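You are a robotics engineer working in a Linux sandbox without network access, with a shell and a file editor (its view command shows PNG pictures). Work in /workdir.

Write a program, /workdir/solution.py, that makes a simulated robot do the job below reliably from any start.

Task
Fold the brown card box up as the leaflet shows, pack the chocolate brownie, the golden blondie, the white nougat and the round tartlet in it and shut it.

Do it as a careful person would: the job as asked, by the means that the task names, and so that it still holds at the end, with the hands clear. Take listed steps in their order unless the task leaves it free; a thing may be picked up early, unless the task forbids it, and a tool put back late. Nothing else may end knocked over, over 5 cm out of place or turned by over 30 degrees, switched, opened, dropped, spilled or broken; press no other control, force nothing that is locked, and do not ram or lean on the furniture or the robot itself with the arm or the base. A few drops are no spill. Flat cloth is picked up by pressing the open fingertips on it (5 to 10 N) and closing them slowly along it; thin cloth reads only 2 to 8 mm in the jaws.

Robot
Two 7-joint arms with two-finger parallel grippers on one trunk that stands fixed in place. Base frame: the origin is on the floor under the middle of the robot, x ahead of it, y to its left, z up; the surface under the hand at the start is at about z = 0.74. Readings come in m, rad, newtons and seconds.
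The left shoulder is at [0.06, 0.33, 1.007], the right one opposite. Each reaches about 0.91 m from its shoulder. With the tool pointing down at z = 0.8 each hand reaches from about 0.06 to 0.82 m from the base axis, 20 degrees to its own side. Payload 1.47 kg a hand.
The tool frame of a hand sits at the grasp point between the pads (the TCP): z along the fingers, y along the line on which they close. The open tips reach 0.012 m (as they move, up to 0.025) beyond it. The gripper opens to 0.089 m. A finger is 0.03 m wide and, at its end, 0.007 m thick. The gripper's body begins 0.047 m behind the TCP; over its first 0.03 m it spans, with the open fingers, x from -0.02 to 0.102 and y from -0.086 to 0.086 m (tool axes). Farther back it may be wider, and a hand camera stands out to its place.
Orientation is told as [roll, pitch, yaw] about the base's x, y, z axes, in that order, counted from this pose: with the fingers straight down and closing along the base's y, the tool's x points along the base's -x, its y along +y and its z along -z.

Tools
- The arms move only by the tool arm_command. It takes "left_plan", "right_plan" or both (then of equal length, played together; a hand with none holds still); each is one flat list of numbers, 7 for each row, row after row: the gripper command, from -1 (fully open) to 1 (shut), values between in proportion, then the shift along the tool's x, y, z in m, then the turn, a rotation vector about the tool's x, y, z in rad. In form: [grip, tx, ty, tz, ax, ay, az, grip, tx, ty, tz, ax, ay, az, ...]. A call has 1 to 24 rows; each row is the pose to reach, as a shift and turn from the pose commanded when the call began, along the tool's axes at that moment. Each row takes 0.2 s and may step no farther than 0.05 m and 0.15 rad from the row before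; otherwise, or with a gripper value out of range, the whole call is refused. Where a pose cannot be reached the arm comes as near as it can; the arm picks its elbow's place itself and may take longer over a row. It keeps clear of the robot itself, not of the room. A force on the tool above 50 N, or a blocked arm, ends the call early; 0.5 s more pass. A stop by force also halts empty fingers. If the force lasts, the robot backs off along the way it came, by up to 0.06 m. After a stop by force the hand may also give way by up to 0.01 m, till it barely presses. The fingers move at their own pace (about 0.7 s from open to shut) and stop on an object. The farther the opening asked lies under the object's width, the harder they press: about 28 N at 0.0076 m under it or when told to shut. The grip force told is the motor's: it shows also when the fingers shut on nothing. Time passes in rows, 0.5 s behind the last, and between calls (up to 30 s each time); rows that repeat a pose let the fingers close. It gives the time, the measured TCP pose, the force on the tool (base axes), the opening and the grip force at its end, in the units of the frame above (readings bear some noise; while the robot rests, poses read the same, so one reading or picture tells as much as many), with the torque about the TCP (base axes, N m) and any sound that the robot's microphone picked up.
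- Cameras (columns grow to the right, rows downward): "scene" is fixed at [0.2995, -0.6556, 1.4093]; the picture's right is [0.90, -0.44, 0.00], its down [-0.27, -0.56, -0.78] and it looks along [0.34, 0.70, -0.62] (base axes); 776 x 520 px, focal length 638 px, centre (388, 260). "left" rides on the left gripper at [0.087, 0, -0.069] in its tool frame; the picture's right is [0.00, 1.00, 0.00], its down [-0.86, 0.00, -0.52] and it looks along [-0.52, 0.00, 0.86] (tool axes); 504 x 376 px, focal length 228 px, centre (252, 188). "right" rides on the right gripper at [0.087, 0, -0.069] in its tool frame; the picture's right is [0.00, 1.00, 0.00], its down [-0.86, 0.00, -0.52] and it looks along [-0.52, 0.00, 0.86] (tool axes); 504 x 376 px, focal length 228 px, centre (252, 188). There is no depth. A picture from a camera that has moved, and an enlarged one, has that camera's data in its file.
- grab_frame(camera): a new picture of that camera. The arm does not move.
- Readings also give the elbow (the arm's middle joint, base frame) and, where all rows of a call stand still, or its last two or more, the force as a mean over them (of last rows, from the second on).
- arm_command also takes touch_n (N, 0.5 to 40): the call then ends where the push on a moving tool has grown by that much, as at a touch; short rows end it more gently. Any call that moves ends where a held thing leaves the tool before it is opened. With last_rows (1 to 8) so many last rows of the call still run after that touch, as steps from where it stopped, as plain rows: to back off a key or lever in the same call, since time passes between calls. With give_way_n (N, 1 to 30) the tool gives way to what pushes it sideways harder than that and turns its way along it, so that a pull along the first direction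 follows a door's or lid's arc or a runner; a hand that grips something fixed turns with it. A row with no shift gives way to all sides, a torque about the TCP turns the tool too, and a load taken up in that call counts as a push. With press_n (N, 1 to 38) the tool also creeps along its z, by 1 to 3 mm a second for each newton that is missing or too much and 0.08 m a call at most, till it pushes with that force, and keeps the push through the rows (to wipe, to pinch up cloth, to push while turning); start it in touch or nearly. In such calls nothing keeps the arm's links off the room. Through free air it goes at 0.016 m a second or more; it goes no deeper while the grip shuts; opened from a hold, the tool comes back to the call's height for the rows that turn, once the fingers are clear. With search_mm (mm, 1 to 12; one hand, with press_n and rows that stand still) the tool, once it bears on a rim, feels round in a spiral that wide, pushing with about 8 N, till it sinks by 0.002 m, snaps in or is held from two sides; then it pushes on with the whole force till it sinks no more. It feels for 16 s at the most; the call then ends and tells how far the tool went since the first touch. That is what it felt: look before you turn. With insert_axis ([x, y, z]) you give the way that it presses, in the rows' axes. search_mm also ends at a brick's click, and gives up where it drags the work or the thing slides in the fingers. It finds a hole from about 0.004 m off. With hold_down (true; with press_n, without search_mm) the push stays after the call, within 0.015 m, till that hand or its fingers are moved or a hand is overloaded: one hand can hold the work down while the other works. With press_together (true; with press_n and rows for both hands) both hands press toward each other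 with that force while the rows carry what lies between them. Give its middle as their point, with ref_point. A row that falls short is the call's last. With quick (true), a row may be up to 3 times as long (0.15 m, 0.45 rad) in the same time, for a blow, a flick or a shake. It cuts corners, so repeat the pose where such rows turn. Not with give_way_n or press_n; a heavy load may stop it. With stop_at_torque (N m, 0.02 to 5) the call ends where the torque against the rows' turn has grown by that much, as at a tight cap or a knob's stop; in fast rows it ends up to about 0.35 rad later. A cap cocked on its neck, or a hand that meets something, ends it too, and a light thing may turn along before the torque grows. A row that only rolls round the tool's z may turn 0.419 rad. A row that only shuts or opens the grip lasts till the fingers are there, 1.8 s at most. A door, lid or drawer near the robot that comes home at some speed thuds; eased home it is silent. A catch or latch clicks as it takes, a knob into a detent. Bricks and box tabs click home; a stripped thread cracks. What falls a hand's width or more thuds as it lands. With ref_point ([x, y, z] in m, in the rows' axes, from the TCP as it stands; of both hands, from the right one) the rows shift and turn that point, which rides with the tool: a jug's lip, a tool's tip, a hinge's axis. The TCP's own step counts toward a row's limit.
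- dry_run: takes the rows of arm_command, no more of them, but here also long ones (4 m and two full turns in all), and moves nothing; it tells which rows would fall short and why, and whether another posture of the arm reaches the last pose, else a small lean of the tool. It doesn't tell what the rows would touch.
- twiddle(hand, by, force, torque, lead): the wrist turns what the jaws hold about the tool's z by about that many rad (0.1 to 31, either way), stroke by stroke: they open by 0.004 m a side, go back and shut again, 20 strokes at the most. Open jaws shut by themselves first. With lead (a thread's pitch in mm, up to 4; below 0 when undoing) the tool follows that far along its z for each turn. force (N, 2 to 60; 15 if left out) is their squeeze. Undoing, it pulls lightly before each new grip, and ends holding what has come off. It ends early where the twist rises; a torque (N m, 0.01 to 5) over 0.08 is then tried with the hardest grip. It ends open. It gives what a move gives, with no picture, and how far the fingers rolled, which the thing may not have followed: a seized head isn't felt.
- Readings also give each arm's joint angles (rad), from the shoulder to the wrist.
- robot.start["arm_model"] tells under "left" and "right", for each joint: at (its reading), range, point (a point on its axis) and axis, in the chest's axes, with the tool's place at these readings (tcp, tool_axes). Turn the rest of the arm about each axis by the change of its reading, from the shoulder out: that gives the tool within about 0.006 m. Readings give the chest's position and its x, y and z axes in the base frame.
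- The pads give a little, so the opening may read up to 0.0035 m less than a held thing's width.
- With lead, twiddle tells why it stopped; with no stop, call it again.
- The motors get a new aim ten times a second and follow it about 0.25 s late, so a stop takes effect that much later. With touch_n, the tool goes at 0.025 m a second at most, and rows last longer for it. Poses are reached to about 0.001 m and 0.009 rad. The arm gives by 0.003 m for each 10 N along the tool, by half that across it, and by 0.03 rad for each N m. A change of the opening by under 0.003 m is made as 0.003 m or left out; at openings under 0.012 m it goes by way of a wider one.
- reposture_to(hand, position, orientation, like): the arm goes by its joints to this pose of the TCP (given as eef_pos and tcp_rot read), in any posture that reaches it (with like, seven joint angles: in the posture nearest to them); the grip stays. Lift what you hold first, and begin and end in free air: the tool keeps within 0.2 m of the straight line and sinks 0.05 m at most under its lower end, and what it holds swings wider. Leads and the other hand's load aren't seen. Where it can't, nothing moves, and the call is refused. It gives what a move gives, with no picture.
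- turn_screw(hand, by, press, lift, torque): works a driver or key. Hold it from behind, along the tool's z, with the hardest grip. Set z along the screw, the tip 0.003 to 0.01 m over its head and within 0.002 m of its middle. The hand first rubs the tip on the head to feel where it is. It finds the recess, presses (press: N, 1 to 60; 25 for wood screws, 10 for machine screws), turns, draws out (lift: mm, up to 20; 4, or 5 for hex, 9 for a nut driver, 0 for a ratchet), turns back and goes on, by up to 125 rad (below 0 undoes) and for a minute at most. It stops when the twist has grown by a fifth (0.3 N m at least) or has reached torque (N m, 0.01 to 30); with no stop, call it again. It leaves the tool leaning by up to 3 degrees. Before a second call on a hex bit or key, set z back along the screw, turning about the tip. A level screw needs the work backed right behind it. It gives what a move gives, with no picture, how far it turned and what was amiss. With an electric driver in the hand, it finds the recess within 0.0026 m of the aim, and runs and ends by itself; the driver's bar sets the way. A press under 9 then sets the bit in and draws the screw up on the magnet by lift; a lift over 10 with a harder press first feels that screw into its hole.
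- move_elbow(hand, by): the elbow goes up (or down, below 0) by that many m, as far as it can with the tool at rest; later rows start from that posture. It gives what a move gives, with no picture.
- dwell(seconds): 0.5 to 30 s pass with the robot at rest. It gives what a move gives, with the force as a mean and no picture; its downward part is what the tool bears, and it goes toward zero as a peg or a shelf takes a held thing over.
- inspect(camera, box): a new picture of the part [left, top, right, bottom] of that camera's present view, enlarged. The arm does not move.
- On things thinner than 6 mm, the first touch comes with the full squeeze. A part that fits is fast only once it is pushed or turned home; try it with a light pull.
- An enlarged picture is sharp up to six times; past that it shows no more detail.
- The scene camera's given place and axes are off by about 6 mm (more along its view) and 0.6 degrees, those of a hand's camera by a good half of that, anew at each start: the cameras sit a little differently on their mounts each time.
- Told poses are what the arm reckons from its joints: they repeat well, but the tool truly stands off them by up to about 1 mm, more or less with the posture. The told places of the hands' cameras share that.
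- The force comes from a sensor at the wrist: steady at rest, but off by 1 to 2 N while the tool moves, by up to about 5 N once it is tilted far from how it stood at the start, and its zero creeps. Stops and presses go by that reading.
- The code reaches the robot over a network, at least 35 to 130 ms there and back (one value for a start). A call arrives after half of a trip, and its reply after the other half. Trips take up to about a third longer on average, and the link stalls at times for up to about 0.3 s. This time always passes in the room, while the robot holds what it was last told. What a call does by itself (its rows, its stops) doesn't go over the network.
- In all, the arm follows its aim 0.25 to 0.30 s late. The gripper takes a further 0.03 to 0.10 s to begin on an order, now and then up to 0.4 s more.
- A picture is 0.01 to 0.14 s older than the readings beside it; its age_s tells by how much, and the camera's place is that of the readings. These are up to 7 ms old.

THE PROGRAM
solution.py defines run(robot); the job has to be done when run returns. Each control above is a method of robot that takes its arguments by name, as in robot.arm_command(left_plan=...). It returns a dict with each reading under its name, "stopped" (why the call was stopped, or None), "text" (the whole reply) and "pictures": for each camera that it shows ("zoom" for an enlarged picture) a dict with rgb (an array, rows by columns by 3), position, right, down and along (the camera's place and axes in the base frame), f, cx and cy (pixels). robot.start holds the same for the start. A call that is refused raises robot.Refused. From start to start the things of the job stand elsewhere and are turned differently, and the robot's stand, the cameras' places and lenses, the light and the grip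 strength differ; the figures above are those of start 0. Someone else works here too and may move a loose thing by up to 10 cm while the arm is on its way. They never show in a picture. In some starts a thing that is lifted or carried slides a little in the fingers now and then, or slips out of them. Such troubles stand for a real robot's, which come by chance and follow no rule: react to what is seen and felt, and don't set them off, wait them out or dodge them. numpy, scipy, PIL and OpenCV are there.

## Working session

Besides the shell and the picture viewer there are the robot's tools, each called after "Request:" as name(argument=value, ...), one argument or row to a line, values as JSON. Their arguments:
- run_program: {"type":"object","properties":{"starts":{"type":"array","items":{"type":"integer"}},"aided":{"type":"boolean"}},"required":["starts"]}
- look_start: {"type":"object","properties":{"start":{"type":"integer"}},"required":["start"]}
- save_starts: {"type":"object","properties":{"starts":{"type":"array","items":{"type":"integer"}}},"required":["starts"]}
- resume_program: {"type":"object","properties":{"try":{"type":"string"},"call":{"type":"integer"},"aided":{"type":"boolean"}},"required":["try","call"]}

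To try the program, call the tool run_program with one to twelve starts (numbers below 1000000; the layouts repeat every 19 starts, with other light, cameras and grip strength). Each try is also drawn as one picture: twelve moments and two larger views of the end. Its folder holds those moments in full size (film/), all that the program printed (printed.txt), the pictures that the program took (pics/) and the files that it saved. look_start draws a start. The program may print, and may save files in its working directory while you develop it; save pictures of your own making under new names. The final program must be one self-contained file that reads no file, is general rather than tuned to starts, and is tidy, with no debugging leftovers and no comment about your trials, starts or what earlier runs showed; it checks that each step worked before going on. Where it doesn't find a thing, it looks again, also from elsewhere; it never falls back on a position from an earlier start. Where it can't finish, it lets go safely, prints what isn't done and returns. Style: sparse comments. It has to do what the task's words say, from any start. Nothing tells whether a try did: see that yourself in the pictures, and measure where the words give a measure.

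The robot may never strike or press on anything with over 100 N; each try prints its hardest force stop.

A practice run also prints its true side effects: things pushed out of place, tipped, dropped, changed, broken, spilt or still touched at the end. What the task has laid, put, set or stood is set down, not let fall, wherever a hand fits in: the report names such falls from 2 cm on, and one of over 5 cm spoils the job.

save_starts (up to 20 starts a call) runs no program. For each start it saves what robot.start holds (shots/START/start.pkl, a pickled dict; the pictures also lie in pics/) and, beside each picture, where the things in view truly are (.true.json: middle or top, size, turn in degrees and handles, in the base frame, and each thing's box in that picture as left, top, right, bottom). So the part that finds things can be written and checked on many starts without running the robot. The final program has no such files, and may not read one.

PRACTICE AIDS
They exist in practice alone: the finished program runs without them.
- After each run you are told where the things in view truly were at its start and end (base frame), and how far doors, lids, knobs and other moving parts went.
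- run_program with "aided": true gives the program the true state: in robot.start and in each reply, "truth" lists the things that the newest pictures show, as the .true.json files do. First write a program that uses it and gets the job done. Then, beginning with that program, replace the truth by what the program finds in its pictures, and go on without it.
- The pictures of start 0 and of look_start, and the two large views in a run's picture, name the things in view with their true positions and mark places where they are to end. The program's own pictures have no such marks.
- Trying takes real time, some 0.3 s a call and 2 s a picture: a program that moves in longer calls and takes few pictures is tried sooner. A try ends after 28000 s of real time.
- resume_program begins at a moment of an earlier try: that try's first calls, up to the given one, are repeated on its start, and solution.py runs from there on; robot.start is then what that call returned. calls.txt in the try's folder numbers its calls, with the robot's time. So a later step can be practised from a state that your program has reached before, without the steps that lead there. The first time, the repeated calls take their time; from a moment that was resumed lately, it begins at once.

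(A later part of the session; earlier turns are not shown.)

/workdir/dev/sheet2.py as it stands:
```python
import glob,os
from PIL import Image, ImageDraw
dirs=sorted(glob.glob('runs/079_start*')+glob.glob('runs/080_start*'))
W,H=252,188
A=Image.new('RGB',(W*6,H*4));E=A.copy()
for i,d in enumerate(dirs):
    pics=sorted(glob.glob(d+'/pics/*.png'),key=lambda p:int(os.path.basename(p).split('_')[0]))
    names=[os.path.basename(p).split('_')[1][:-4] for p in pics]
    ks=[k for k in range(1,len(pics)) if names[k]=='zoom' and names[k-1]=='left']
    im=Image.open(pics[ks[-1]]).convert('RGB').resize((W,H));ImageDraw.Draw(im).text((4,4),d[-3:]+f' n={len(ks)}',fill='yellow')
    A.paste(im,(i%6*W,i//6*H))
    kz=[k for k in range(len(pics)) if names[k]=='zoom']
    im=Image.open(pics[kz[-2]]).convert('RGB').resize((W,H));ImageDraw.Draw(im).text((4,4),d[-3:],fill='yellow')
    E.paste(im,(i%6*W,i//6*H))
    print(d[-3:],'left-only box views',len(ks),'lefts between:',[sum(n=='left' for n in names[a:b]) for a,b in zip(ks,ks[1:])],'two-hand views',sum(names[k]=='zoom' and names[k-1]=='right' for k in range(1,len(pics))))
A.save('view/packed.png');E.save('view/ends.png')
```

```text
truly, at the start (base frame, m): brown card box middle [0.437, -0.13, 0.741], turned -73.0 degrees; chocolate brownie middle [0.457, 0.206, 0.76], turned -108.0 degrees; brown card box inside top [0.439, -0.13, 0.743], turned -73.0 degrees; golden blondie middle [0.423, 0.123, 0.76], turned -118.0 degrees; white nougat middle [0.54, 0.172, 0.76], turned -115.0 degrees; round tartlet middle [0.506, 0.088, 0.76], turned -112.0 degrees; square board middle [0.481, 0.147, 0.745], turned -112.0 degrees; brown card box back wall middle [0.532, -0.102, 0.741], turned to -0.0 degrees (shut 90.0, open 0.0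); brown card box left side middle [0.406, -0.025, 0.741], turned to 0.0 degrees (shut 90.0, open 0.0); brown card box front wall middle [0.342, -0.158, 0.741], turned to -0.0 degrees (shut 90.0, open 0.0); brown card box right side middle [0.468, -0.235, 0.741], turned to 0.0 degrees (shut 90.0, open 0.0); brown card box left back ear middle [0.501, 0.003, 0.741], turned to 0.0 degrees (shut 90.0, open 0.0); brown card box wall top middle [0.317, -0.166, 0.741], turned to -0.0 degrees (shut 90.0, open 0.0); brown card box right back ear middle [0.563, -0.206, 0.741], turned to 0.0 degrees (shut 90.0, open 0.0); brown card box left front ear middle [0.309, -0.054, 0.741], turned to -0.0 degrees (shut 90.0, open 0.0); brown card box inner wall middle [0.293, -0.173, 0.741], turned to 0.0 degrees (shut 90.0, open 0.0)
truly, at the end (base frame, m): brown card box inside top [0.473, -0.164, 0.743], turned -105.0 degrees; square board middle [0.481, 0.147, 0.745], turned -112.0 degrees; brown card box right side middle [0.449, -0.248, 0.764], turned to 89.7 degrees (shut 90.0, open 0.0); brown card box right lid wing middle [0.453, -0.245, 0.766], turned to 87.6 degrees (shut 90.0, open 0.0); brown card box right back ear middle [0.524, -0.241, 0.764], turned to 95.3 degrees (shut 90.0, open 0.0); brown card box right front ear middle [0.386, -0.201, 0.764], turned to 89.6 degrees (shut 90.0, open 0.0); brown card box left side middle [0.493, -0.08, 0.764], turned to 89.7 degrees (shut 90.0, open 0.0); brown card box lid middle [0.476, -0.165, 0.783], turned to 92.7 degrees (shut 90.0, open 0.0); brown card box left lid wing middle [0.495, -0.085, 0.766], turned to 87.6 degrees (shut 90.0, open 0.0); brown card box wall top middle [0.4, -0.145, 0.787], turned to 84.7 degrees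 (shut 90.0, open 0.0); brown card box back wall middle [0.545, -0.183, 0.764], turned to 89.9 degrees (shut 90.0, open 0.0); brown card box inner wall middle [0.404, -0.146, 0.765], turned to 94.4 degrees (shut 90.0, open 0.0); brown card box lid flap middle [0.407, -0.147, 0.762], turned to 87.5 degrees (shut 90.0, open 0.0); brown card box front wall middle [0.397, -0.144, 0.764], turned to 89.4 degrees (shut 90.0, open 0.0)
truly, parts that move: brown card box back wall turns from 90 (shut) to 0 (open) degrees: -0 at the start, -2.1 to 90.7 on the way, 89.9 at the end; brown card box left side turns from 90 (shut) to 0 (open) degrees: 0 at the start, 0 to 140 on the way, 89.7 at the end; brown card box front wall turns from 90 (shut) to 0 (open) degrees: -0 at the start, -0.1 to 92.2 on the way, 89.4 at the end; brown card box right side turns from 90 (shut) to 0 (open) degrees: 0 at the start, 0 to 140.7 on the way, 89.7 at the end; brown card box left back ear turns from 90 (shut) to 0 (open) degrees: 0 at the start, -11.6 to 160.8 on the way, 95.3 at the end; brown card box wall top turns from 90 (shut) to 0 (open) degrees: -0 at the start, -0 to 89 on the way, 84.7 at the end; brown card box right back ear turns from 90 (shut) to 0 (open) degrees: 0 at the start, -13.1 to 160.9 on the way, 95.3 at the end; brown card box left front ear turns from 90 (shut) to 0 (open) degrees: -0 at the start, -11.6 to 149.2 on the way, 89.6 at the end
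The box is folded, packed and shut.

start 166: the program ran to its end; ended at 707 s after 405 calls; force stops 0; side effects: none; picture: runs/089_start166/film.png
truly, at the start (base frame, m): brown card box middle [0.544, -0.246, 0.741], turned -114.0 degrees; chocolate brownie middle [0.568, 0.078, 0.76], turned 75.0 degrees; brown card box inside top [0.546, -0.247, 0.743], turned -114.0 degrees; golden blondie middle [0.597, 0.164, 0.76], turned 65.0 degrees; white nougat middle [0.483, 0.107, 0.76], turned 68.0 degrees; round tartlet middle [0.511, 0.193, 0.76], turned 71.0 degrees; brown card box back wall middle [0.635, -0.287, 0.741], turned to -0.0 degrees (shut 90.0, open 0.0); brown card box right back ear middle [0.59, -0.386, 0.741], turned to 0.0 degrees (shut 90.0, open 0.0); brown card box right side middle [0.5, -0.346, 0.741], turned to 0.0 degrees (shut 90.0, open 0.0); brown card box left back ear middle [0.679, -0.187, 0.741], turned to 0.0 degrees (shut 90.0, open 0.0); brown card box left side middle [0.589, -0.147, 0.741], turned to 0.0 degrees (shut 90.0, open 0.0); brown card box lid middle [0.721, -0.325, 0.741], turned to 0.0 degrees (shut 90.0, open 0.0); square board middle [0.54, 0.136, 0.745], turned 71.0 degrees; brown card box front wall middle [0.454, -0.206, 0.741], turned to -0.0 degrees (shut 90.0, open 0.0); brown card box right lid wing middle [0.683, -0.417, 0.741], turned to 0.0 degrees (shut 90.0, open 0.0); brown card box wall top middle [0.43, -0.196, 0.741], turned to -0.0 degrees (shut 90.0, open 0.0)
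truly, at the end (base frame, m): brown card box middle [0.468, -0.165, 0.741], turned -105.0 degrees; brown card box inside top [0.469, -0.166, 0.743], turned -105.0 degrees; square board middle [0.54, 0.136, 0.745], turned 71.0 degrees; brown card box right side middle [0.445, -0.249, 0.764], turned to 89.7 degrees (shut 90.0, open 0.0); brown card box right lid wing middle [0.449, -0.246, 0.766], turned to 87.6 degrees (shut 90.0, open 0.0); brown card box right back ear middle [0.52, -0.243, 0.764], turned to 94.2 degrees (shut 90.0, open 0.0); brown card box right front ear middle [0.382, -0.202, 0.764], turned to 89.6 degrees (shut 90.0, open 0.0); brown card box lid middle [0.473, -0.167, 0.783], turned to 93.3 degrees (shut 90.0, open 0.0); brown card box left side middle [0.491, -0.082, 0.764], turned to 89.7 degrees (shut 90.0, open 0.0); brown card box left lid wing middle [0.493, -0.087, 0.766], turned to 87.6 degrees (shut 90.0, open 0.0); brown card box wall top middle [0.397, -0.146, 0.787], turned to 89.6 degrees (shut 90.0, open 0.0); brown card box back wall middle [0.542, -0.186, 0.764], turned to 89.4 degrees (shut 90.0, open 0.0); brown card box inner wall middle [0.401, -0.147, 0.764], turned to 89.5 degrees (shut 90.0, open 0.0); brown card box lid flap middle [0.404, -0.148, 0.762], turned to 86.8 degrees (shut 90.0, open 0.0); brown card box front wall middle [0.394, -0.145, 0.764], turned to 89.3 degrees (shut 90.0, open 0.0)
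truly, parts that move: brown card box back wall turns from 90 (shut) to 0 (open) degrees: -0 at the start, -2.1 to 90.7 on the way, 89.4 at the end; brown card box right back ear turns from 90 (shut) to 0 (open) degrees: 0 at the start, -15.9 to 161.3 on the way, 94.2 at the end; brown card box right side turns from 90 (shut) to 0 (open) degrees: 0 at the start, 0 to 141.7 on the way, 89.7 at the end; brown card box left back ear turns from 90 (shut) to 0 (open) degrees: 0 at the start, -8.4 to 161.1 on the way, 94 at the end; brown card box left side turns from 90 (shut) to 0 (open) degrees: 0 at the start, 0 to 138.4 on the way, 89.7 at the end; brown card box lid turns from 90 (shut) to 0 (open) degrees: 0 at the start, -1.7 to 93.3 on the way, 93.3 at the end; brown card box front wall turns from 90 (shut) to 0 (open) degrees: -0 at the start, -0.1 to 92.1 on the way, 89.3 at the end; brown card box right lid wing turns from 90 (shut) to 0 (open) degrees: 0 at the start, 0 to 98 on the way, 87.6 at the end
The box is folded, packed and shut.

start 167: the program ran to its end; ended at 741 s after 416 calls; force stops 0; side effects: none; picture: runs/089_start167/film.png
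truly, at the start (base frame, m): brown card box middle [0.529, -0.219, 0.741], turned -150.0 degrees; chocolate brownie middle [0.577, 0.079, 0.76], turned 67.0 degrees; brown card box inside top [0.53, -0.22, 0.743], turned -150.0 degrees; golden blondie middle [0.618, 0.159, 0.76], turned 57.0 degrees; white nougat middle [0.497, 0.119, 0.76], turned 60.0 degrees; round tartlet middle [0.537, 0.2, 0.76], turned 63.0 degrees; square board middle [0.557, 0.139, 0.745], turned 63.0 degrees; brown card box front wall middle [0.479, -0.133, 0.741], turned to -0.0 degrees (shut 90.0, open 0.0); brown card box right front ear middle [0.384, -0.186, 0.741], turned to -0.0 degrees (shut 90.0, open 0.0); brown card box wall top middle [0.466, -0.111, 0.741], turned to -0.0 degrees (shut 90.0, open 0.0); brown card box inner wall middle [0.453, -0.089, 0.741], turned to 0.0 degrees (shut 90.0, open 0.0); brown card box right side middle [0.435, -0.274, 0.741], turned to 0.0 degrees (shut 90.0, open 0.0); brown card box left front ear middle [0.572, -0.076, 0.741], turned to -0.0 degrees (shut 90.0, open 0.0); brown card box left side middle [0.624, -0.164, 0.741], turned to 0.0 degrees (shut 90.0, open 0.0); brown card box right back ear middle [0.485, -0.359, 0.741], turned to 0.0 degrees (shut 90.0, open 0.0); brown card box back wall middle [0.579, -0.305, 0.741], turned to -0.0 degrees (shut 90.0, open 0.0)
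truly, at the end (base frame, m): brown card box inside top [0.475, -0.166, 0.743], turned -105.0 degrees; square board middle [0.557, 0.139, 0.745], turned 63.0 degrees; brown card box right side middle [0.452, -0.249, 0.764], turned to 89.6 degrees (shut 90.0, open 0.0); brown card box right lid wing middle [0.457, -0.246, 0.766], turned to 87.6 degrees (shut 90.0, open 0.0); brown card box right back ear middle [0.528, -0.243, 0.764], turned to 91.8 degrees (shut 90.0, open 0.0); brown card box right front ear middle [0.388, -0.202, 0.764], turned to 89.6 degrees (shut 90.0, open 0.0); brown card box lid middle [0.48, -0.167, 0.783], turned to 94.1 degrees (shut 90.0, open 0.0); brown card box left side middle [0.496, -0.081, 0.764], turned to 89.7 degrees (shut 90.0, open 0.0); brown card box left lid wing middle [0.499, -0.086, 0.766], turned to 87.6 degrees (shut 90.0, open 0.0); brown card box wall top middle [0.403, -0.146, 0.787], turned to 89.6 degrees (shut 90.0, open 0.0); brown card box back wall middle [0.548, -0.185, 0.764], turned to 88.5 degrees (shut 90.0, open 0.0); brown card box inner wall middle [0.406, -0.147, 0.764], turned to 89.5 degrees (shut 90.0, open 0.0); brown card box lid flap middle [0.41, -0.148, 0.762], turned to 85.7 degrees (shut 90.0, open 0.0); brown card box front wall middle [0.4, -0.145, 0.764], turned to 89.3 degrees (shut 90.0, open 0.0)
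truly, parts that move: brown card box front wall turns from 90 (shut) to 0 (open) degrees: -0 at the start, -0.1 to 92.7 on the way, 89.3 at the end; brown card box right front ear turns from 90 (shut) to 0 (open) degrees: -0 at the start, -13.2 to 148.9 on the way, 89.6 at the end; brown card box wall top turns from 90 (shut) to 0 (open) degrees: -0 at the start, -0 to 93.6 on the way, 89.6 at the end; brown card box inner wall turns from 90 (shut) to 0 (open) degrees: 0 at the start, 0 to 123 on the way, 89.5 at the end; brown card box right side turns from 90 (shut) to 0 (open) degrees: 0 at the start, 0 to 140.7 on the way, 89.6 at the end; brown card box left front ear turns from 90 (shut) to 0 (open) degrees: -0 at the start, -9.9 to 149.2 on the way, 89.6 at the end; brown card box left side turns from 90 (shut) to 0 (open) degrees: 0 at the start, 0 to 139.1 on the way, 89.7 at the end; brown card box right back ear turns from 90 (shut) to 0 (open) degrees: 0 at the start, -13.2 to 161.7 on the way, 91.8 at the end
The box is folded, packed and shut.

start 168: the program ran to its end; ended at 773 s after 447 calls; force stops 0; side effects: none; picture: runs/089_start168/film.png
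truly, at the start (base frame, m): brown card box middle [0.436, -0.208, 0.741], turned -167.0 degrees; chocolate brownie middle [0.523, 0.054, 0.76], turned 86.0 degrees; brown card box inside top [0.437, -0.21, 0.743], turned -167.0 degrees; golden blondie middle [0.536, 0.143, 0.76], turned 76.0 degrees; white nougat middle [0.434, 0.067, 0.76], turned 79.0 degrees; round tartlet middle [0.447, 0.156, 0.76], turned 82.0 degrees; brown card box left side middle [0.543, -0.183, 0.741], turned to 0.0 degrees (shut 90.0, open 0.0); brown card box back wall middle [0.459, -0.305, 0.741], turned to -0.0 degrees (shut 90.0, open 0.0); brown card box left back ear middle [0.565, -0.279, 0.741], turned to 0.0 degrees (shut 90.0, open 0.0); brown card box front wall middle [0.413, -0.112, 0.741], turned to -0.0 degrees (shut 90.0, open 0.0); square board middle [0.485, 0.105, 0.745], turned 82.0 degrees; brown card box left front ear middle [0.519, -0.084, 0.741], turned to -0.0 degrees (shut 90.0, open 0.0); brown card box wall top middle [0.407, -0.087, 0.741], turned to -0.0 degrees (shut 90.0, open 0.0); brown card box right side middle [0.33, -0.234, 0.741], turned to 0.0 degrees (shut 90.0, open 0.0); brown card box right back ear middle [0.353, -0.33, 0.741], turned to 0.0 degrees (shut 90.0, open 0.0); brown card box inner wall middle [0.401, -0.062, 0.741], turned to 0.0 degrees (shut 90.0, open 0.0)
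truly, at the end (base frame, m): brown card box inside top [0.457, -0.165, 0.743], turned -105.0 degrees; square board middle [0.485, 0.105, 0.745], turned 82.0 degrees; brown card box right side middle [0.434, -0.249, 0.764], turned to 89.7 degrees (shut 90.0, open 0.0); brown card box right lid wing middle [0.438, -0.246, 0.766], turned to 87.6 degrees (shut 90.0, open 0.0); brown card box right back ear middle [0.509, -0.242, 0.764], turned to 94.1 degrees (shut 90.0, open 0.0); brown card box right front ear middle [0.37, -0.202, 0.764], turned to 89.6 degrees (shut 90.0, open 0.0); brown card box lid middle [0.461, -0.166, 0.783], turned to 93.3 degrees (shut 90.0, open 0.0); brown card box left side middle [0.478, -0.081, 0.764], turned to 89.7 degrees (shut 90.0, open 0.0); brown card box left lid wing middle [0.48, -0.086, 0.766], turned to 87.6 degrees (shut 90.0, open 0.0); brown card box back wall middle [0.53, -0.184, 0.764], turned to 89.4 degrees (shut 90.0, open 0.0); brown card box wall top middle [0.385, -0.146, 0.787], turned to 87.6 degrees (shut 90.0, open 0.0); brown card box inner wall middle [0.388, -0.147, 0.765], turned to 91.5 degrees (shut 90.0, open 0.0); brown card box lid flap middle [0.392, -0.148, 0.762], turned to 86.8 degrees (shut 90.0, open 0.0); brown card box front wall middle [0.381, -0.145, 0.764], turned to 89.4 degrees (shut 90.0, open 0.0)
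truly, parts that move: brown card box left side turns from 90 (shut) to 0 (open) degrees: 0 at the start, 0 to 138.6 on the way, 89.7 at the end; brown card box back wall turns from 90 (shut) to 0 (open) degrees: -0 at the start, -2.1 to 90.7 on the way, 89.4 at the end; brown card box left back ear turns from 90 (shut) to 0 (open) degrees: 0 at the start, -8.8 to 160.8 on the way, 94.3 at the end; brown card box front wall turns from 90 (shut) to 0 (open) degrees: -0 at the start, -0.1 to 92.1 on the way, 89.4 at the end; brown card box left front ear turns from 90 (shut) to 0 (open) degrees: -0 at the start, -8.8 to 149.2 on the way, 89.6 at the end; brown card box wall top turns from 90 (shut) to 0 (open) degrees: -0 at the start, -0 to 91.9 on the way, 87.6 at the end; brown card box right side turns from 90 (shut) to 0 (open) degrees: 0 at the start, 0 to 142.3 on the way, 89.7 at the end; brown card box right back ear turns from 90 (shut) to 0 (open) degrees: 0 at the start, -17.5 to 160.4 on the way, 94.1 at the end
The box is folded, packed and shut.
```

Request:
run_program(
  starts=[169,170,171,172,173,174,175],
)

```text
start 169: the program ran to its end; ended at 788 s after 456 calls; force stops 0; side effects: none; picture: runs/090_start169/film.png
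truly, at the start (base frame, m): brown card box middle [0.605, -0.15, 0.741], turned -121.0 degrees; chocolate brownie middle [0.739, 0.14, 0.76], turned 128.0 degrees; brown card box inside top [0.606, -0.151, 0.743], turned -121.0 degrees; golden blondie middle [0.69, 0.215, 0.76], turned 118.0 degrees; white nougat middle [0.664, 0.09, 0.76], turned 121.0 degrees; round tartlet middle [0.615, 0.165, 0.76], turned 124.0 degrees; brown card box right side middle [0.549, -0.244, 0.741], turned to 0.0 degrees (shut 90.0, open 0.0); brown card box right back ear middle [0.634, -0.294, 0.741], turned to 0.0 degrees (shut 90.0, open 0.0); brown card box back wall middle [0.69, -0.201, 0.741], turned to -0.0 degrees (shut 90.0, open 0.0); brown card box front wall middle [0.519, -0.1, 0.741], turned to -0.0 degrees (shut 90.0, open 0.0); brown card box right front ear middle [0.462, -0.192, 0.741], turned to -0.0 degrees (shut 90.0, open 0.0); brown card box wall top middle [0.497, -0.086, 0.741], turned to -0.0 degrees (shut 90.0, open 0.0); brown card box left side middle [0.66, -0.056, 0.741], turned to 0.0 degrees (shut 90.0, open 0.0); brown card box right lid wing middle [0.723, -0.335, 0.741], turned to 0.0 degrees (shut 90.0, open 0.0); brown card box lid middle [0.771, -0.248, 0.741], turned to 0.0 degrees (shut 90.0, open 0.0); brown card box left back ear middle [0.745, -0.106, 0.741], turned to 0.0 degrees (shut 90.0, open 0.0)
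truly, at the end (base frame, m): brown card box inside top [0.518, -0.177, 0.743], turned -105.0 degrees; brown card box right side middle [0.494, -0.26, 0.764], turned to 89.7 degrees (shut 90.0, open 0.0); brown card box right lid wing middle [0.498, -0.257, 0.766], turned to 87.6 degrees (shut 90.0, open 0.0); brown card box right front ear middle [0.43, -0.213, 0.764], turned to 89.6 degrees (shut 90.0, open 0.0); brown card box right back ear middle [0.569, -0.254, 0.764], turned to 95.0 degrees (shut 90.0, open 0.0); square board middle [0.677, 0.152, 0.745], turned 124.0 degrees; brown card box lid middle [0.522, -0.178, 0.783], turned to 93.3 degrees (shut 90.0, open 0.0); brown card box wall top middle [0.446, -0.157, 0.787], turned to 89.3 degrees (shut 90.0, open 0.0); brown card box inner wall middle [0.449, -0.158, 0.764], turned to 89.8 degrees (shut 90.0, open 0.0); brown card box lid flap middle [0.453, -0.159, 0.762], turned to 86.7 degrees (shut 90.0, open 0.0); brown card box front wall middle [0.442, -0.156, 0.764], turned to 89.4 degrees (shut 90.0, open 0.0); brown card box left side middle [0.54, -0.093, 0.764], turned to 89.7 degrees (shut 90.0, open 0.0); brown card box left lid wing middle [0.542, -0.098, 0.766], turned to 87.6 degrees (shut 90.0, open 0.0); brown card box back wall middle [0.591, -0.197, 0.764], turned to 89.3 degrees (shut 90.0, open 0.0)
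truly, parts that move: brown card box right side turns from 90 (shut) to 0 (open) degrees: 0 at the start, 0 to 142.1 on the way, 89.7 at the end; brown card box right back ear turns from 90 (shut) to 0 (open) degrees: 0 at the start, -16.8 to 163 on the way, 95 at the end; brown card box back wall turns from 90 (shut) to 0 (open) degrees: -0 at the start, -2.1 to 90.7 on the way, 89.3 at the end; brown card box front wall turns from 90 (shut) to 0 (open) degrees: -0 at the start, -0.1 to 91.8 on the way, 89.4 at the end; brown card box right front ear turns from 90 (shut) to 0 (open) degrees: -0 at the start, -16.9 to 149.3 on the way, 89.6 at the end; brown card box wall top turns from 90 (shut) to 0 (open) degrees: -0 at the start, -0 to 93.8 on the way, 89.3 at the end; brown card box left side turns from 90 (shut) to 0 (open) degrees: 0 at the start, 0 to 138.8 on the way, 89.7 at the end; brown card box right lid wing turns from 90 (shut) to 0 (open) degrees: 0 at the start, 0 to 99.4 on the way, 87.6 at the end
The box is folded, packed and shut.

start 170: the program ran to its end; ended at 756 s after 426 calls; force stops 0; side effects: none; picture: runs/090_start170/film.png
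truly, at the start (base frame, m): brown card box middle [0.471, -0.279, 0.741], turned -80.0 degrees; chocolate brownie middle [0.401, 0.172, 0.76], turned -8.0 degrees; brown card box inside top [0.473, -0.279, 0.743], turned -80.0 degrees; golden blondie middle [0.489, 0.153, 0.76], turned -18.0 degrees; white nougat middle [0.419, 0.26, 0.76], turned -15.0 degrees; round tartlet middle [0.507, 0.241, 0.76], turned -12.0 degrees; square board middle [0.454, 0.207, 0.745], turned -12.0 degrees; brown card box left side middle [0.452, -0.172, 0.741], turned to 0.0 degrees (shut 90.0, open 0.0); brown card box left front ear middle [0.352, -0.19, 0.741], turned to -0.0 degrees (shut 90.0, open 0.0); brown card box front wall middle [0.374, -0.297, 0.741], turned to -0.0 degrees (shut 90.0, open 0.0); brown card box left back ear middle [0.55, -0.155, 0.741], turned to 0.0 degrees (shut 90.0, open 0.0); brown card box wall top middle [0.348, -0.301, 0.741], turned to -0.0 degrees (shut 90.0, open 0.0); brown card box inner wall middle [0.323, -0.305, 0.741], turned to -0.0 degrees (shut 90.0, open 0.0); brown card box back wall middle [0.569, -0.262, 0.741], turned to -0.0 degrees (shut 90.0, open 0.0); brown card box right side middle [0.49, -0.387, 0.741], turned to 0.0 degrees (shut 90.0, open 0.0); brown card box right front ear middle [0.39, -0.404, 0.741], turned to -0.0 degrees (shut 90.0, open 0.0)
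truly, at the end (base frame, m): brown card box inside top [0.473, -0.165, 0.743], turned -104.0 degrees; square board middle [0.454, 0.207, 0.745], turned -12.0 degrees; brown card box right side middle [0.45, -0.248, 0.764], turned to 89.7 degrees (shut 90.0, open 0.0); brown card box right lid wing middle [0.454, -0.245, 0.766], turned to 87.6 degrees (shut 90.0, open 0.0); brown card box right back ear middle [0.525, -0.242, 0.764], turned to 94.9 degrees (shut 90.0, open 0.0); brown card box right front ear middle [0.386, -0.203, 0.764], turned to 89.6 degrees (shut 90.0, open 0.0); brown card box left side middle [0.493, -0.081, 0.764], turned to 89.7 degrees (shut 90.0, open 0.0); brown card box lid middle [0.477, -0.166, 0.783], turned to 93.0 degrees (shut 90.0, open 0.0); brown card box left lid wing middle [0.495, -0.085, 0.766], turned to 87.6 degrees (shut 90.0, open 0.0); brown card box wall top middle [0.4, -0.146, 0.787], turned to 89.4 degrees (shut 90.0, open 0.0); brown card box back wall middle [0.546, -0.184, 0.764], turned to 89.6 degrees (shut 90.0, open 0.0); brown card box inner wall middle [0.404, -0.147, 0.764], turned to 89.7 degrees (shut 90.0, open 0.0); brown card box lid flap middle [0.408, -0.148, 0.762], turned to 87.1 degrees (shut 90.0, open 0.0); brown card box front wall middle [0.397, -0.145, 0.764], turned to 89.3 degrees (shut 90.0, open 0.0)
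truly, parts that move: brown card box left side turns from 90 (shut) to 0 (open) degrees: 0 at the start, 0 to 139.6 on the way, 89.7 at the end; brown card box left front ear turns from 90 (shut) to 0 (open) degrees: -0 at the start, -10.8 to 148.5 on the way, 89.6 at the end; brown card box front wall turns from 90 (shut) to 0 (open) degrees: -0 at the start, -0.1 to 92.4 on the way, 89.3 at the end; brown card box left back ear turns from 90 (shut) to 0 (open) degrees: 0 at the start, -10.8 to 161.6 on the way, 95 at the end; brown card box wall top turns from 90 (shut) to 0 (open) degrees: -0 at the start, -0 to 93.7 on the way, 89.4 at the end; brown card box inner wall turns from 90 (shut) to 0 (open) degrees: -0 at the start, -0 to 123.5 on the way, 89.7 at the end; brown card box back wall turns from 90 (shut) to 0 (open) degrees: -0 at the start, -2.1 to 90.7 on the way, 89.6 at the end; brown card box right side turns from 90 (shut) to 0 (open) degrees: 0 at the start, 0 to 141.3 on the way, 89.7 at the end
The box is folded, packed and shut.

start 171: the program ran to its end; ended at 742 s after 401 calls; force stops 0; side effects: none; picture: runs/090_start171/film.png
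truly, at the start (base frame, m): brown card box middle [0.552, -0.171, 0.741], turned -98.0 degrees; chocolate brownie middle [0.665, 0.176, 0.76], turned 151.0 degrees; brown card box inside top [0.554, -0.172, 0.743], turned -98.0 degrees; golden blondie middle [0.589, 0.224, 0.76], turned 141.0 degrees; white nougat middle [0.617, 0.1, 0.76], turned 144.0 degrees; round tartlet middle [0.541, 0.149, 0.76], turned 147.0 degrees; square board middle [0.603, 0.162, 0.745], turned 147.0 degrees; brown card box wall top middle [0.428, -0.154, 0.741], turned to -0.0 degrees (shut 90.0, open 0.0); brown card box front wall middle [0.454, -0.158, 0.741], turned to -0.0 degrees (shut 90.0, open 0.0); brown card box inner wall middle [0.403, -0.151, 0.741], turned to 0.0 degrees (shut 90.0, open 0.0); brown card box left front ear middle [0.466, -0.049, 0.741], turned to -0.0 degrees (shut 90.0, open 0.0); brown card box right front ear middle [0.436, -0.265, 0.741], turned to -0.0 degrees (shut 90.0, open 0.0); brown card box left side middle [0.567, -0.063, 0.741], turned to 0.0 degrees (shut 90.0, open 0.0); brown card box right side middle [0.537, -0.279, 0.741], turned to 0.0 degrees (shut 90.0, open 0.0); brown card box back wall middle [0.65, -0.185, 0.741], turned to -0.0 degrees (shut 90.0, open 0.0); brown card box left back ear middle [0.664, -0.077, 0.741], turned to 0.0 degrees (shut 90.0, open 0.0)
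truly, at the end (base frame, m): brown card box inside top [0.473, -0.165, 0.743], turned -105.0 degrees; square board middle [0.603, 0.162, 0.745], turned 147.0 degrees; brown card box right side middle [0.448, -0.248, 0.764], turned to 89.7 degrees (shut 90.0, open 0.0); brown card box right lid wing middle [0.452, -0.245, 0.766], turned to 87.6 degrees (shut 90.0, open 0.0); brown card box right back ear middle [0.523, -0.243, 0.764], turned to 94.8 degrees (shut 90.0, open 0.0); brown card box right front ear middle [0.385, -0.201, 0.764], turned to 89.6 degrees (shut 90.0, open 0.0); brown card box lid middle [0.476, -0.166, 0.783], turned to 92.5 degrees (shut 90.0, open 0.0); brown card box left side middle [0.494, -0.081, 0.764], turned to 89.6 degrees (shut 90.0, open 0.0); brown card box left lid wing middle [0.496, -0.086, 0.766], turned to 87.6 degrees (shut 90.0, open 0.0); brown card box wall top middle [0.4, -0.145, 0.787], turned to 89.4 degrees (shut 90.0, open 0.0); brown card box back wall middle [0.545, -0.185, 0.764], turned to 90.1 degrees (shut 90.0, open 0.0); brown card box inner wall middle [0.404, -0.146, 0.764], turned to 89.7 degrees (shut 90.0, open 0.0); brown card box lid flap middle [0.407, -0.147, 0.762], turned to 87.7 degrees (shut 90.0, open 0.0); brown card box front wall middle [0.397, -0.144, 0.764], turned to 89.3 degrees (shut 90.0, open 0.0)
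truly, parts that move: brown card box wall top turns from 90 (shut) to 0 (open) degrees: -0 at the start, -0 to 93.8 on the way, 89.4 at the end; brown card box front wall turns from 90 (shut) to 0 (open) degrees: -0 at the start, -0.1 to 92.3 on the way, 89.3 at the end; brown card box inner wall turns from 90 (shut) to 0 (open) degrees: 0 at the start, 0 to 124.1 on the way, 89.7 at the end; brown card box left front ear turns from 90 (shut) to 0 (open) degrees: -0 at the start, -8.4 to 147.8 on the way, 89.6 at the end; brown card box right front ear turns from 90 (shut) to 0 (open) degrees: -0 at the start, -8.6 to 148.2 on the way, 89.6 at the end; brown card box left side turns from 90 (shut) to 0 (open) degrees: 0 at the start, 0 to 138.4 on the way, 89.6 at the end; brown card box right side turns from 90 (shut) to 0 (open) degrees: 0 at the start, 0 to 138.5 on the way, 89.7 at the end; brown card box back wall turns from 90 (shut) to 0 (open) degrees: -0 at the start, -2.1 to 90.7 on the way, 90.1 at the end
The box is folded, packed and shut.

start 172: the program ran to its end; ended at 823 s after 468 calls; force stops 0; side effects: none; picture: runs/090_start172/film.png
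truly, at the start (base frame, m): brown card box middle [0.587, -0.208, 0.741], turned 154.0 degrees; chocolate brownie middle [0.429, 0.156, 0.76], turned -23.0 degrees; brown card box inside top [0.586, -0.209, 0.743], turned 154.0 degrees; golden blondie middle [0.509, 0.116, 0.76], turned -33.0 degrees; white nougat middle [0.47, 0.237, 0.76], turned -30.0 degrees; round tartlet middle [0.55, 0.196, 0.76], turned -27.0 degrees; brown card box back wall middle [0.543, -0.297, 0.741], turned to -0.0 degrees (shut 90.0, open 0.0); brown card box right side middle [0.489, -0.16, 0.741], turned to 0.0 degrees (shut 90.0, open 0.0); brown card box right back ear middle [0.446, -0.248, 0.741], turned to 0.0 degrees (shut 90.0, open 0.0); square board middle [0.49, 0.176, 0.745], turned -27.0 degrees; brown card box front wall middle [0.631, -0.119, 0.741], turned to -0.0 degrees (shut 90.0, open 0.0); brown card box left side middle [0.685, -0.256, 0.741], turned to 0.0 degrees (shut 90.0, open 0.0); brown card box right front ear middle [0.534, -0.068, 0.741], turned to -0.0 degrees (shut 90.0, open 0.0); brown card box left back ear middle [0.641, -0.344, 0.741], turned to 0.0 degrees (shut 90.0, open 0.0); brown card box wall top middle [0.642, -0.096, 0.741], turned to -0.0 degrees (shut 90.0, open 0.0); brown card box lid middle [0.502, -0.381, 0.741], turned to 0.0 degrees (shut 90.0, open 0.0)
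truly, at the end (base frame, m): brown card box inside top [0.473, -0.166, 0.743], turned -104.0 degrees; square board middle [0.49, 0.176, 0.745], turned -27.0 degrees; brown card box right side middle [0.451, -0.25, 0.764], turned to 89.7 degrees (shut 90.0, open 0.0); brown card box right lid wing middle [0.455, -0.247, 0.766], turned to 87.6 degrees (shut 90.0, open 0.0); brown card box right back ear middle [0.526, -0.242, 0.764], turned to 94.6 degrees (shut 90.0, open 0.0); brown card box right front ear middle [0.386, -0.204, 0.764], turned to 89.6 degrees (shut 90.0, open 0.0); brown card box lid middle [0.477, -0.167, 0.783], turned to 93.3 degrees (shut 90.0, open 0.0); brown card box left side middle [0.492, -0.081, 0.764], turned to 89.7 degrees (shut 90.0, open 0.0); brown card box left lid wing middle [0.495, -0.086, 0.766], turned to 87.6 degrees (shut 90.0, open 0.0); brown card box wall top middle [0.4, -0.148, 0.787], turned to 89.3 degrees (shut 90.0, open 0.0); brown card box back wall middle [0.546, -0.184, 0.764], turned to 89.4 degrees (shut 90.0, open 0.0); brown card box inner wall middle [0.404, -0.149, 0.764], turned to 89.8 degrees (shut 90.0, open 0.0); brown card box lid flap middle [0.408, -0.15, 0.762], turned to 86.8 degrees (shut 90.0, open 0.0); brown card box front wall middle [0.397, -0.147, 0.764], turned to 89.3 degrees (shut 90.0, open 0.0)
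truly, parts that move: brown card box back wall turns from 90 (shut) to 0 (open) degrees: -0 at the start, -2.1 to 90.7 on the way, 89.4 at the end; brown card box right side turns from 90 (shut) to 0 (open) degrees: 0 at the start, 0 to 141.5 on the way, 89.7 at the end; brown card box right back ear turns from 90 (shut) to 0 (open) degrees: 0 at the start, -14.8 to 162 on the way, 94.6 at the end; brown card box front wall turns from 90 (shut) to 0 (open) degrees: -0 at the start, -0.1 to 91.3 on the way, 89.3 at the end; brown card box left side turns from 90 (shut) to 0 (open) degrees: 0 at the start, 0 to 138.4 on the way, 89.7 at the end; brown card box right front ear turns from 90 (shut) to 0 (open) degrees: -0 at the start, -14.8 to 147.8 on the way, 89.6 at the end; brown card box left back ear turns from 90 (shut) to 0 (open) degrees: 0 at the start, -8.3 to 160.8 on the way, 94.1 at the end; brown card box wall top turns from 90 (shut) to 0 (open) degrees: -0 at the start, -0.1 to 93.8 on the way, 89.3 at the end
The box is folded, packed and shut.

start 173: the program ran to its end; ended at 749 s after 432 calls; force stops 0; side effects: none; picture: runs/090_start173/film.png
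truly, at the start (base frame, m): brown card box middle [0.539, -0.055, 0.741], turned -86.0 degrees; chocolate brownie middle [0.549, 0.183, 0.76], turned 7.0 degrees; brown card box inside top [0.541, -0.055, 0.743], turned -86.0 degrees; golden blondie middle [0.639, 0.188, 0.76], turned -3.0 degrees; white nougat middle [0.544, 0.273, 0.76], turned 0.0 degrees; round tartlet middle [0.633, 0.278, 0.76], turned 3.0 degrees; brown card box front wall middle [0.44, -0.061, 0.741], turned to -0.0 degrees (shut 90.0, open 0.0); brown card box wall top middle [0.414, -0.063, 0.741], turned to -0.0 degrees (shut 90.0, open 0.0); brown card box inner wall middle [0.389, -0.064, 0.741], turned to -0.0 degrees (shut 90.0, open 0.0); brown card box right front ear middle [0.445, -0.17, 0.741], turned to -0.0 degrees (shut 90.0, open 0.0); brown card box right side middle [0.546, -0.164, 0.741], turned to 0.0 degrees (shut 90.0, open 0.0); brown card box left front ear middle [0.431, 0.048, 0.741], turned to -0.0 degrees (shut 90.0, open 0.0); brown card box left side middle [0.533, 0.054, 0.741], turned to 0.0 degrees (shut 90.0, open 0.0); brown card box back wall middle [0.638, -0.049, 0.741], turned to -0.0 degrees (shut 90.0, open 0.0); brown card box right back ear middle [0.645, -0.158, 0.741], turned to 0.0 degrees (shut 90.0, open 0.0); brown card box left back ear middle [0.631, 0.06, 0.741], turned to 0.0 degrees (shut 90.0, open 0.0)
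truly, at the end (base frame, m): brown card box inside top [0.519, -0.174, 0.743], turned -104.0 degrees; square board middle [0.591, 0.231, 0.745], turned 3.0 degrees; brown card box right side middle [0.496, -0.258, 0.764], turned to 89.6 degrees (shut 90.0, open 0.0); brown card box right lid wing middle [0.499, -0.255, 0.766], turned to 87.6 degrees (shut 90.0, open 0.0); brown card box right front ear middle [0.432, -0.212, 0.764], turned to 89.6 degrees (shut 90.0, open 0.0); brown card box right back ear middle [0.571, -0.251, 0.764], turned to 94.3 degrees (shut 90.0, open 0.0); brown card box lid middle [0.522, -0.175, 0.783], turned to 92.6 degrees (shut 90.0, open 0.0); brown card box wall top middle [0.446, -0.155, 0.787], turned to 89.5 degrees (shut 90.0, open 0.0); brown card box inner wall middle [0.45, -0.156, 0.764], turned to 89.6 degrees (shut 90.0, open 0.0); brown card box left side middle [0.539, -0.09, 0.764], turned to 89.7 degrees (shut 90.0, open 0.0); brown card box front wall middle [0.443, -0.155, 0.764], turned to 89.4 degrees (shut 90.0, open 0.0); brown card box lid flap middle [0.453, -0.157, 0.762], turned to 87.6 degrees (shut 90.0, open 0.0); brown card box left lid wing middle [0.541, -0.094, 0.766], turned to 87.6 degrees (shut 90.0, open 0.0); brown card box back wall middle [0.591, -0.193, 0.764], turned to 90.0 degrees (shut 90.0, open 0.0)
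truly, parts that move: brown card box front wall turns from 90 (shut) to 0 (open) degrees: -0 at the start, -0.1 to 91.8 on the way, 89.4 at the end; brown card box wall top turns from 90 (shut) to 0 (open) degrees: -0 at the start, -0 to 93.8 on the way, 89.5 at the end; brown card box inner wall turns from 90 (shut) to 0 (open) degrees: -0 at the start, -0 to 124.4 on the way, 89.6 at the end; brown card box right front ear turns from 90 (shut) to 0 (open) degrees: -0 at the start, -10.1 to 147.8 on the way, 89.6 at the end; brown card box right side turns from 90 (shut) to 0 (open) degrees: 0 at the start, 0 to 139.3 on the way, 89.6 at the end; brown card box left front ear turns from 90 (shut) to 0 (open) degrees: -0 at the start, -11.9 to 147.8 on the way, 89.6 at the end; brown card box left side turns from 90 (shut) to 0 (open) degrees: 0 at the start, 0 to 140.1 on the way, 89.7 at the end; brown card box back wall turns from 90 (shut) to 0 (open) degrees: -0 at the start, -2.1 to 90.7 on the way, 90 at the end
The box is folded, packed and shut.

start 174: the program ran to its end; ended at 752 s after 429 calls; force stops 0; side effects: none; picture: runs/090_start174/film.png
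truly, at the start (base frame, m): brown card box middle [0.493, -0.055, 0.741], turned -148.0 degrees; chocolate brownie middle [0.4, 0.326, 0.76], turned -67.0 degrees; brown card box inside top [0.494, -0.056, 0.743], turned -148.0 degrees; golden blondie middle [0.43, 0.241, 0.76], turned -77.0 degrees; white nougat middle [0.486, 0.356, 0.76], turned -74.0 degrees; round tartlet middle [0.515, 0.271, 0.76], turned -71.0 degrees; brown card box right front ear middle [0.347, -0.027, 0.741], turned to -0.0 degrees (shut 90.0, open 0.0); brown card box front wall middle [0.44, 0.029, 0.741], turned to -0.0 degrees (shut 90.0, open 0.0); brown card box right side middle [0.401, -0.113, 0.741], turned to 0.0 degrees (shut 90.0, open 0.0); brown card box wall top middle [0.426, 0.051, 0.741], turned to -0.0 degrees (shut 90.0, open 0.0); brown card box inner wall middle [0.413, 0.073, 0.741], turned to 0.0 degrees (shut 90.0, open 0.0); square board middle [0.458, 0.298, 0.745], turned -71.0 degrees; brown card box right back ear middle [0.453, -0.196, 0.741], turned to 0.0 degrees (shut 90.0, open 0.0); brown card box left front ear middle [0.531, 0.089, 0.741], turned to -0.0 degrees (shut 90.0, open 0.0); brown card box back wall middle [0.546, -0.139, 0.741], turned to -0.0 degrees (shut 90.0, open 0.0); brown card box left side middle [0.585, 0.003, 0.741], turned to 0.0 degrees (shut 90.0, open 0.0)
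truly, at the end (base frame, m): brown card box middle [0.469, -0.165, 0.741], turned -105.0 degrees; brown card box inside top [0.471, -0.165, 0.743], turned -105.0 degrees; square board middle [0.458, 0.298, 0.745], turned -71.0 degrees; brown card box right side middle [0.446, -0.249, 0.764], turned to 89.6 degrees (shut 90.0, open 0.0); brown card box right lid wing middle [0.451, -0.246, 0.766], turned to 87.6 degrees (shut 90.0, open 0.0); brown card box right back ear middle [0.523, -0.243, 0.764], turned to 92.6 degrees (shut 90.0, open 0.0); brown card box right front ear middle [0.383, -0.202, 0.764], turned to 89.6 degrees (shut 90.0, open 0.0); brown card box lid middle [0.475, -0.166, 0.783], turned to 93.1 degrees (shut 90.0, open 0.0); brown card box left side middle [0.492, -0.082, 0.764], turned to 89.7 degrees (shut 90.0, open 0.0); brown card box left lid wing middle [0.495, -0.086, 0.766], turned to 87.6 degrees (shut 90.0, open 0.0); brown card box wall top middle [0.399, -0.145, 0.787], turned to 89.0 degrees (shut 90.0, open 0.0); brown card box back wall middle [0.544, -0.185, 0.764], turned to 89.5 degrees (shut 90.0, open 0.0); brown card box inner wall middle [0.402, -0.147, 0.764], turned to 90.1 degrees (shut 90.0, open 0.0); brown card box lid flap middle [0.406, -0.147, 0.762], turned to 86.9 degrees (shut 90.0, open 0.0); brown card box front wall middle [0.395, -0.145, 0.764], turned to 89.3 degrees (shut 90.0, open 0.0)
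truly, parts that move: brown card box right front ear turns from 90 (shut) to 0 (open) degrees: -0 at the start, -13.7 to 147.7 on the way, 89.6 at the end; brown card box front wall turns from 90 (shut) to 0 (open) degrees: -0 at the start, -0 to 91.5 on the way, 89.3 at the end; brown card box right side turns from 90 (shut) to 0 (open) degrees: 0 at the start, 0 to 141 on the way, 89.6 at the end; brown card box wall top turns from 90 (shut) to 0 (open) degrees: -0 at the start, -0 to 93.6 on the way, 89 at the end; brown card box inner wall turns from 90 (shut) to 0 (open) degrees: 0 at the start, 0 to 124.9 on the way, 90.1 at the end; brown card box right back ear turns from 90 (shut) to 0 (open) degrees: 0 at the start, -13.7 to 161.9 on the way, 92.6 at the end; brown card box left front ear turns from 90 (shut) to 0 (open) degrees: -0 at the start, -8.9 to 148.5 on the way, 89.6 at the end; brown card box back wall turns from 90 (shut) to 0 (open) degrees: -0 at the start, -2.1 to 90.7 on the way, 89.5 at the end
The box is folded, packed and shut.

start 175: the program ran to its end; ended at 780 s after 439 calls; force stops 0; side effects: none; picture: runs/090_start175/film.png
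truly, at the start (base frame, m): brown card box middle [0.55, -0.148, 0.741], turned -176.0 degrees; chocolate brownie middle [0.402, 0.298, 0.76], turned -36.0 degrees; brown card box inside top [0.55, -0.15, 0.743], turned -176.0 degrees; golden blondie middle [0.47, 0.24, 0.76], turned -46.0 degrees; white nougat middle [0.459, 0.367, 0.76], turned -43.0 degrees; round tartlet middle [0.528, 0.309, 0.76], turned -40.0 degrees; brown card box right side middle [0.441, -0.155, 0.741], turned to 0.0 degrees (shut 90.0, open 0.0); brown card box right front ear middle [0.435, -0.054, 0.741], turned to -0.0 degrees (shut 90.0, open 0.0); brown card box front wall middle [0.544, -0.049, 0.741], turned to -0.0 degrees (shut 90.0, open 0.0); brown card box right back ear middle [0.447, -0.254, 0.741], turned to 0.0 degrees (shut 90.0, open 0.0); brown card box wall top middle [0.542, -0.023, 0.741], turned to -0.0 degrees (shut 90.0, open 0.0); brown card box inner wall middle [0.54, 0.002, 0.741], turned to 0.0 degrees (shut 90.0, open 0.0); brown card box back wall middle [0.556, -0.247, 0.741], turned to -0.0 degrees (shut 90.0, open 0.0); brown card box left side middle [0.659, -0.141, 0.741], turned to 0.0 degrees (shut 90.0, open 0.0); brown card box right lid wing middle [0.464, -0.35, 0.741], turned to 0.0 degrees (shut 90.0, open 0.0); brown card box left front ear middle [0.652, -0.04, 0.741], turned to -0.0 degrees (shut 90.0, open 0.0)
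truly, at the end (base frame, m): brown card box inside top [0.473, -0.166, 0.743], turned -104.0 degrees; square board middle [0.465, 0.304, 0.745], turned -40.0 degrees; brown card box right side middle [0.449, -0.249, 0.764], turned to 89.7 degrees (shut 90.0, open 0.0); brown card box right lid wing middle [0.454, -0.246, 0.766], turned to 87.6 degrees (shut 90.0, open 0.0); brown card box right back ear middle [0.525, -0.242, 0.764], turned to 93.6 degrees (shut 90.0, open 0.0); brown card box right front ear middle [0.386, -0.203, 0.764], turned to 89.6 degrees (shut 90.0, open 0.0); brown card box lid middle [0.476, -0.167, 0.783], turned to 93.3 degrees (shut 90.0, open 0.0); brown card box left side middle [0.493, -0.081, 0.764], turned to 89.7 degrees (shut 90.0, open 0.0); brown card box left lid wing middle [0.495, -0.086, 0.766], turned to 87.6 degrees (shut 90.0, open 0.0); brown card box wall top middle [0.4, -0.147, 0.787], turned to 89.0 degrees (shut 90.0, open 0.0); brown card box back wall middle [0.546, -0.184, 0.764], turned to 89.4 degrees (shut 90.0, open 0.0); brown card box inner wall middle [0.404, -0.148, 0.764], turned to 90.1 degrees (shut 90.0, open 0.0); brown card box lid flap middle [0.407, -0.149, 0.762], turned to 86.8 degrees (shut 90.0, open 0.0); brown card box front wall middle [0.397, -0.146, 0.764], turned to 89.3 degrees (shut 90.0, open 0.0)
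truly, parts that move: brown card box right side turns from 90 (shut) to 0 (open) degrees: 0 at the start, 0 to 143.2 on the way, 89.7 at the end; brown card box right front ear turns from 90 (shut) to 0 (open) degrees: -0 at the start, -20 to 149.9 on the way, 89.6 at the end; brown card box front wall turns from 90 (shut) to 0 (open) degrees: -0 at the start, -0.1 to 91.4 on the way, 89.3 at the end; brown card box right back ear turns from 90 (shut) to 0 (open) degrees: 0 at the start, -20 to 159.8 on the way, 93.6 at the end; brown card box wall top turns from 90 (shut) to 0 (open) degrees: -0 at the start, -0 to 93.8 on the way, 89 at the end; brown card box inner wall turns from 90 (shut) to 0 (open) degrees: 0 at the start, 0 to 125.2 on the way, 90.1 at the end; brown card box back wall turns from 90 (shut) to 0 (open) degrees: -0 at the start, -2.1 to 90.7 on the way, 89.4 at the end; brown card box left side turns from 90 (shut) to 0 (open) degrees: 0 at the start, 0 to 139.2 on the way, 89.7 at the end
The box is folded, packed and shut.
```

```bash
cd /workdir && sed -i 's/079_start/089_start/; s/080_start/090_start/' dev/sheet2.py && python3 dev/sheet2.py; ls runs/089_start157 runs/089_start157/film; head -5 runs/089_start157/calls.txt
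```

```text
157 left-only box views 5 lefts between: [3, 3, 3, 3] two-hand views 10
158 left-only box views 5 lefts between: [3, 3, 3, 3] two-hand views 10
159 left-only box views 5 lefts between: [3, 3, 3, 3] two-hand views 8
160 left-only box views 5 lefts between: [3, 3, 3, 3] two-hand views 8
161 left-only box views 5 lefts between: [3, 4, 3, 3] two-hand views 9
162 left-only box views 5 lefts between: [3, 3, 3, 3] two-hand views 11
163 left-only box views 5 lefts between: [3, 3, 3, 3] two-hand views 8
164 left-only box views 5 lefts between: [4, 3, 3, 3] two-hand views 9
165 left-only box views 5 lefts between: [3, 3, 3, 3] two-hand views 8
166 left-only box views 5 lefts between: [3, 3, 3, 3] two-hand views 8
167 left-only box views 5 lefts between: [3, 3, 3, 3] two-hand views 8
168 left-only box views 5 lefts between: [4, 3, 3, 3] two-hand views 8
169 left-only box views 5 lefts between: [3, 3, 3, 3] two-hand views 10
170 left-only box views 5 lefts between: [3, 3, 3, 3] two-hand views 8
171 left-only box views 5 lefts between: [3, 3, 3, 3] two-hand views 8
172 left-only box views 5 lefts between: [3, 3, 3, 3] two-hand views 8
173 left-only box views 5 lefts between: [3, 3, 3, 3] two-hand views 10
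174 left-only box views 5 lefts between: [3, 3, 5, 3] two-hand views 8
175 left-only box views 5 lefts between: [3, 3, 3, 3] two-hand views 8
runs/089_start157:
calls.txt
film
film.png
pics
printed.txt
solution.py

runs/089_start157/film:
00_0s.png
01_38s.png
02_61s.png
03_96s.png
04_141s.png
05_200s.png
06_250s.png
07_351s.png
08_491s.png
09_648s.png
10_721s.png
11_839s.png
1 4.1 s reposture_to
2 8.0 s reposture_to
3 9.7 s arm_command
4 10.8 s reposture_to
5 12.0 s reposture_to
```

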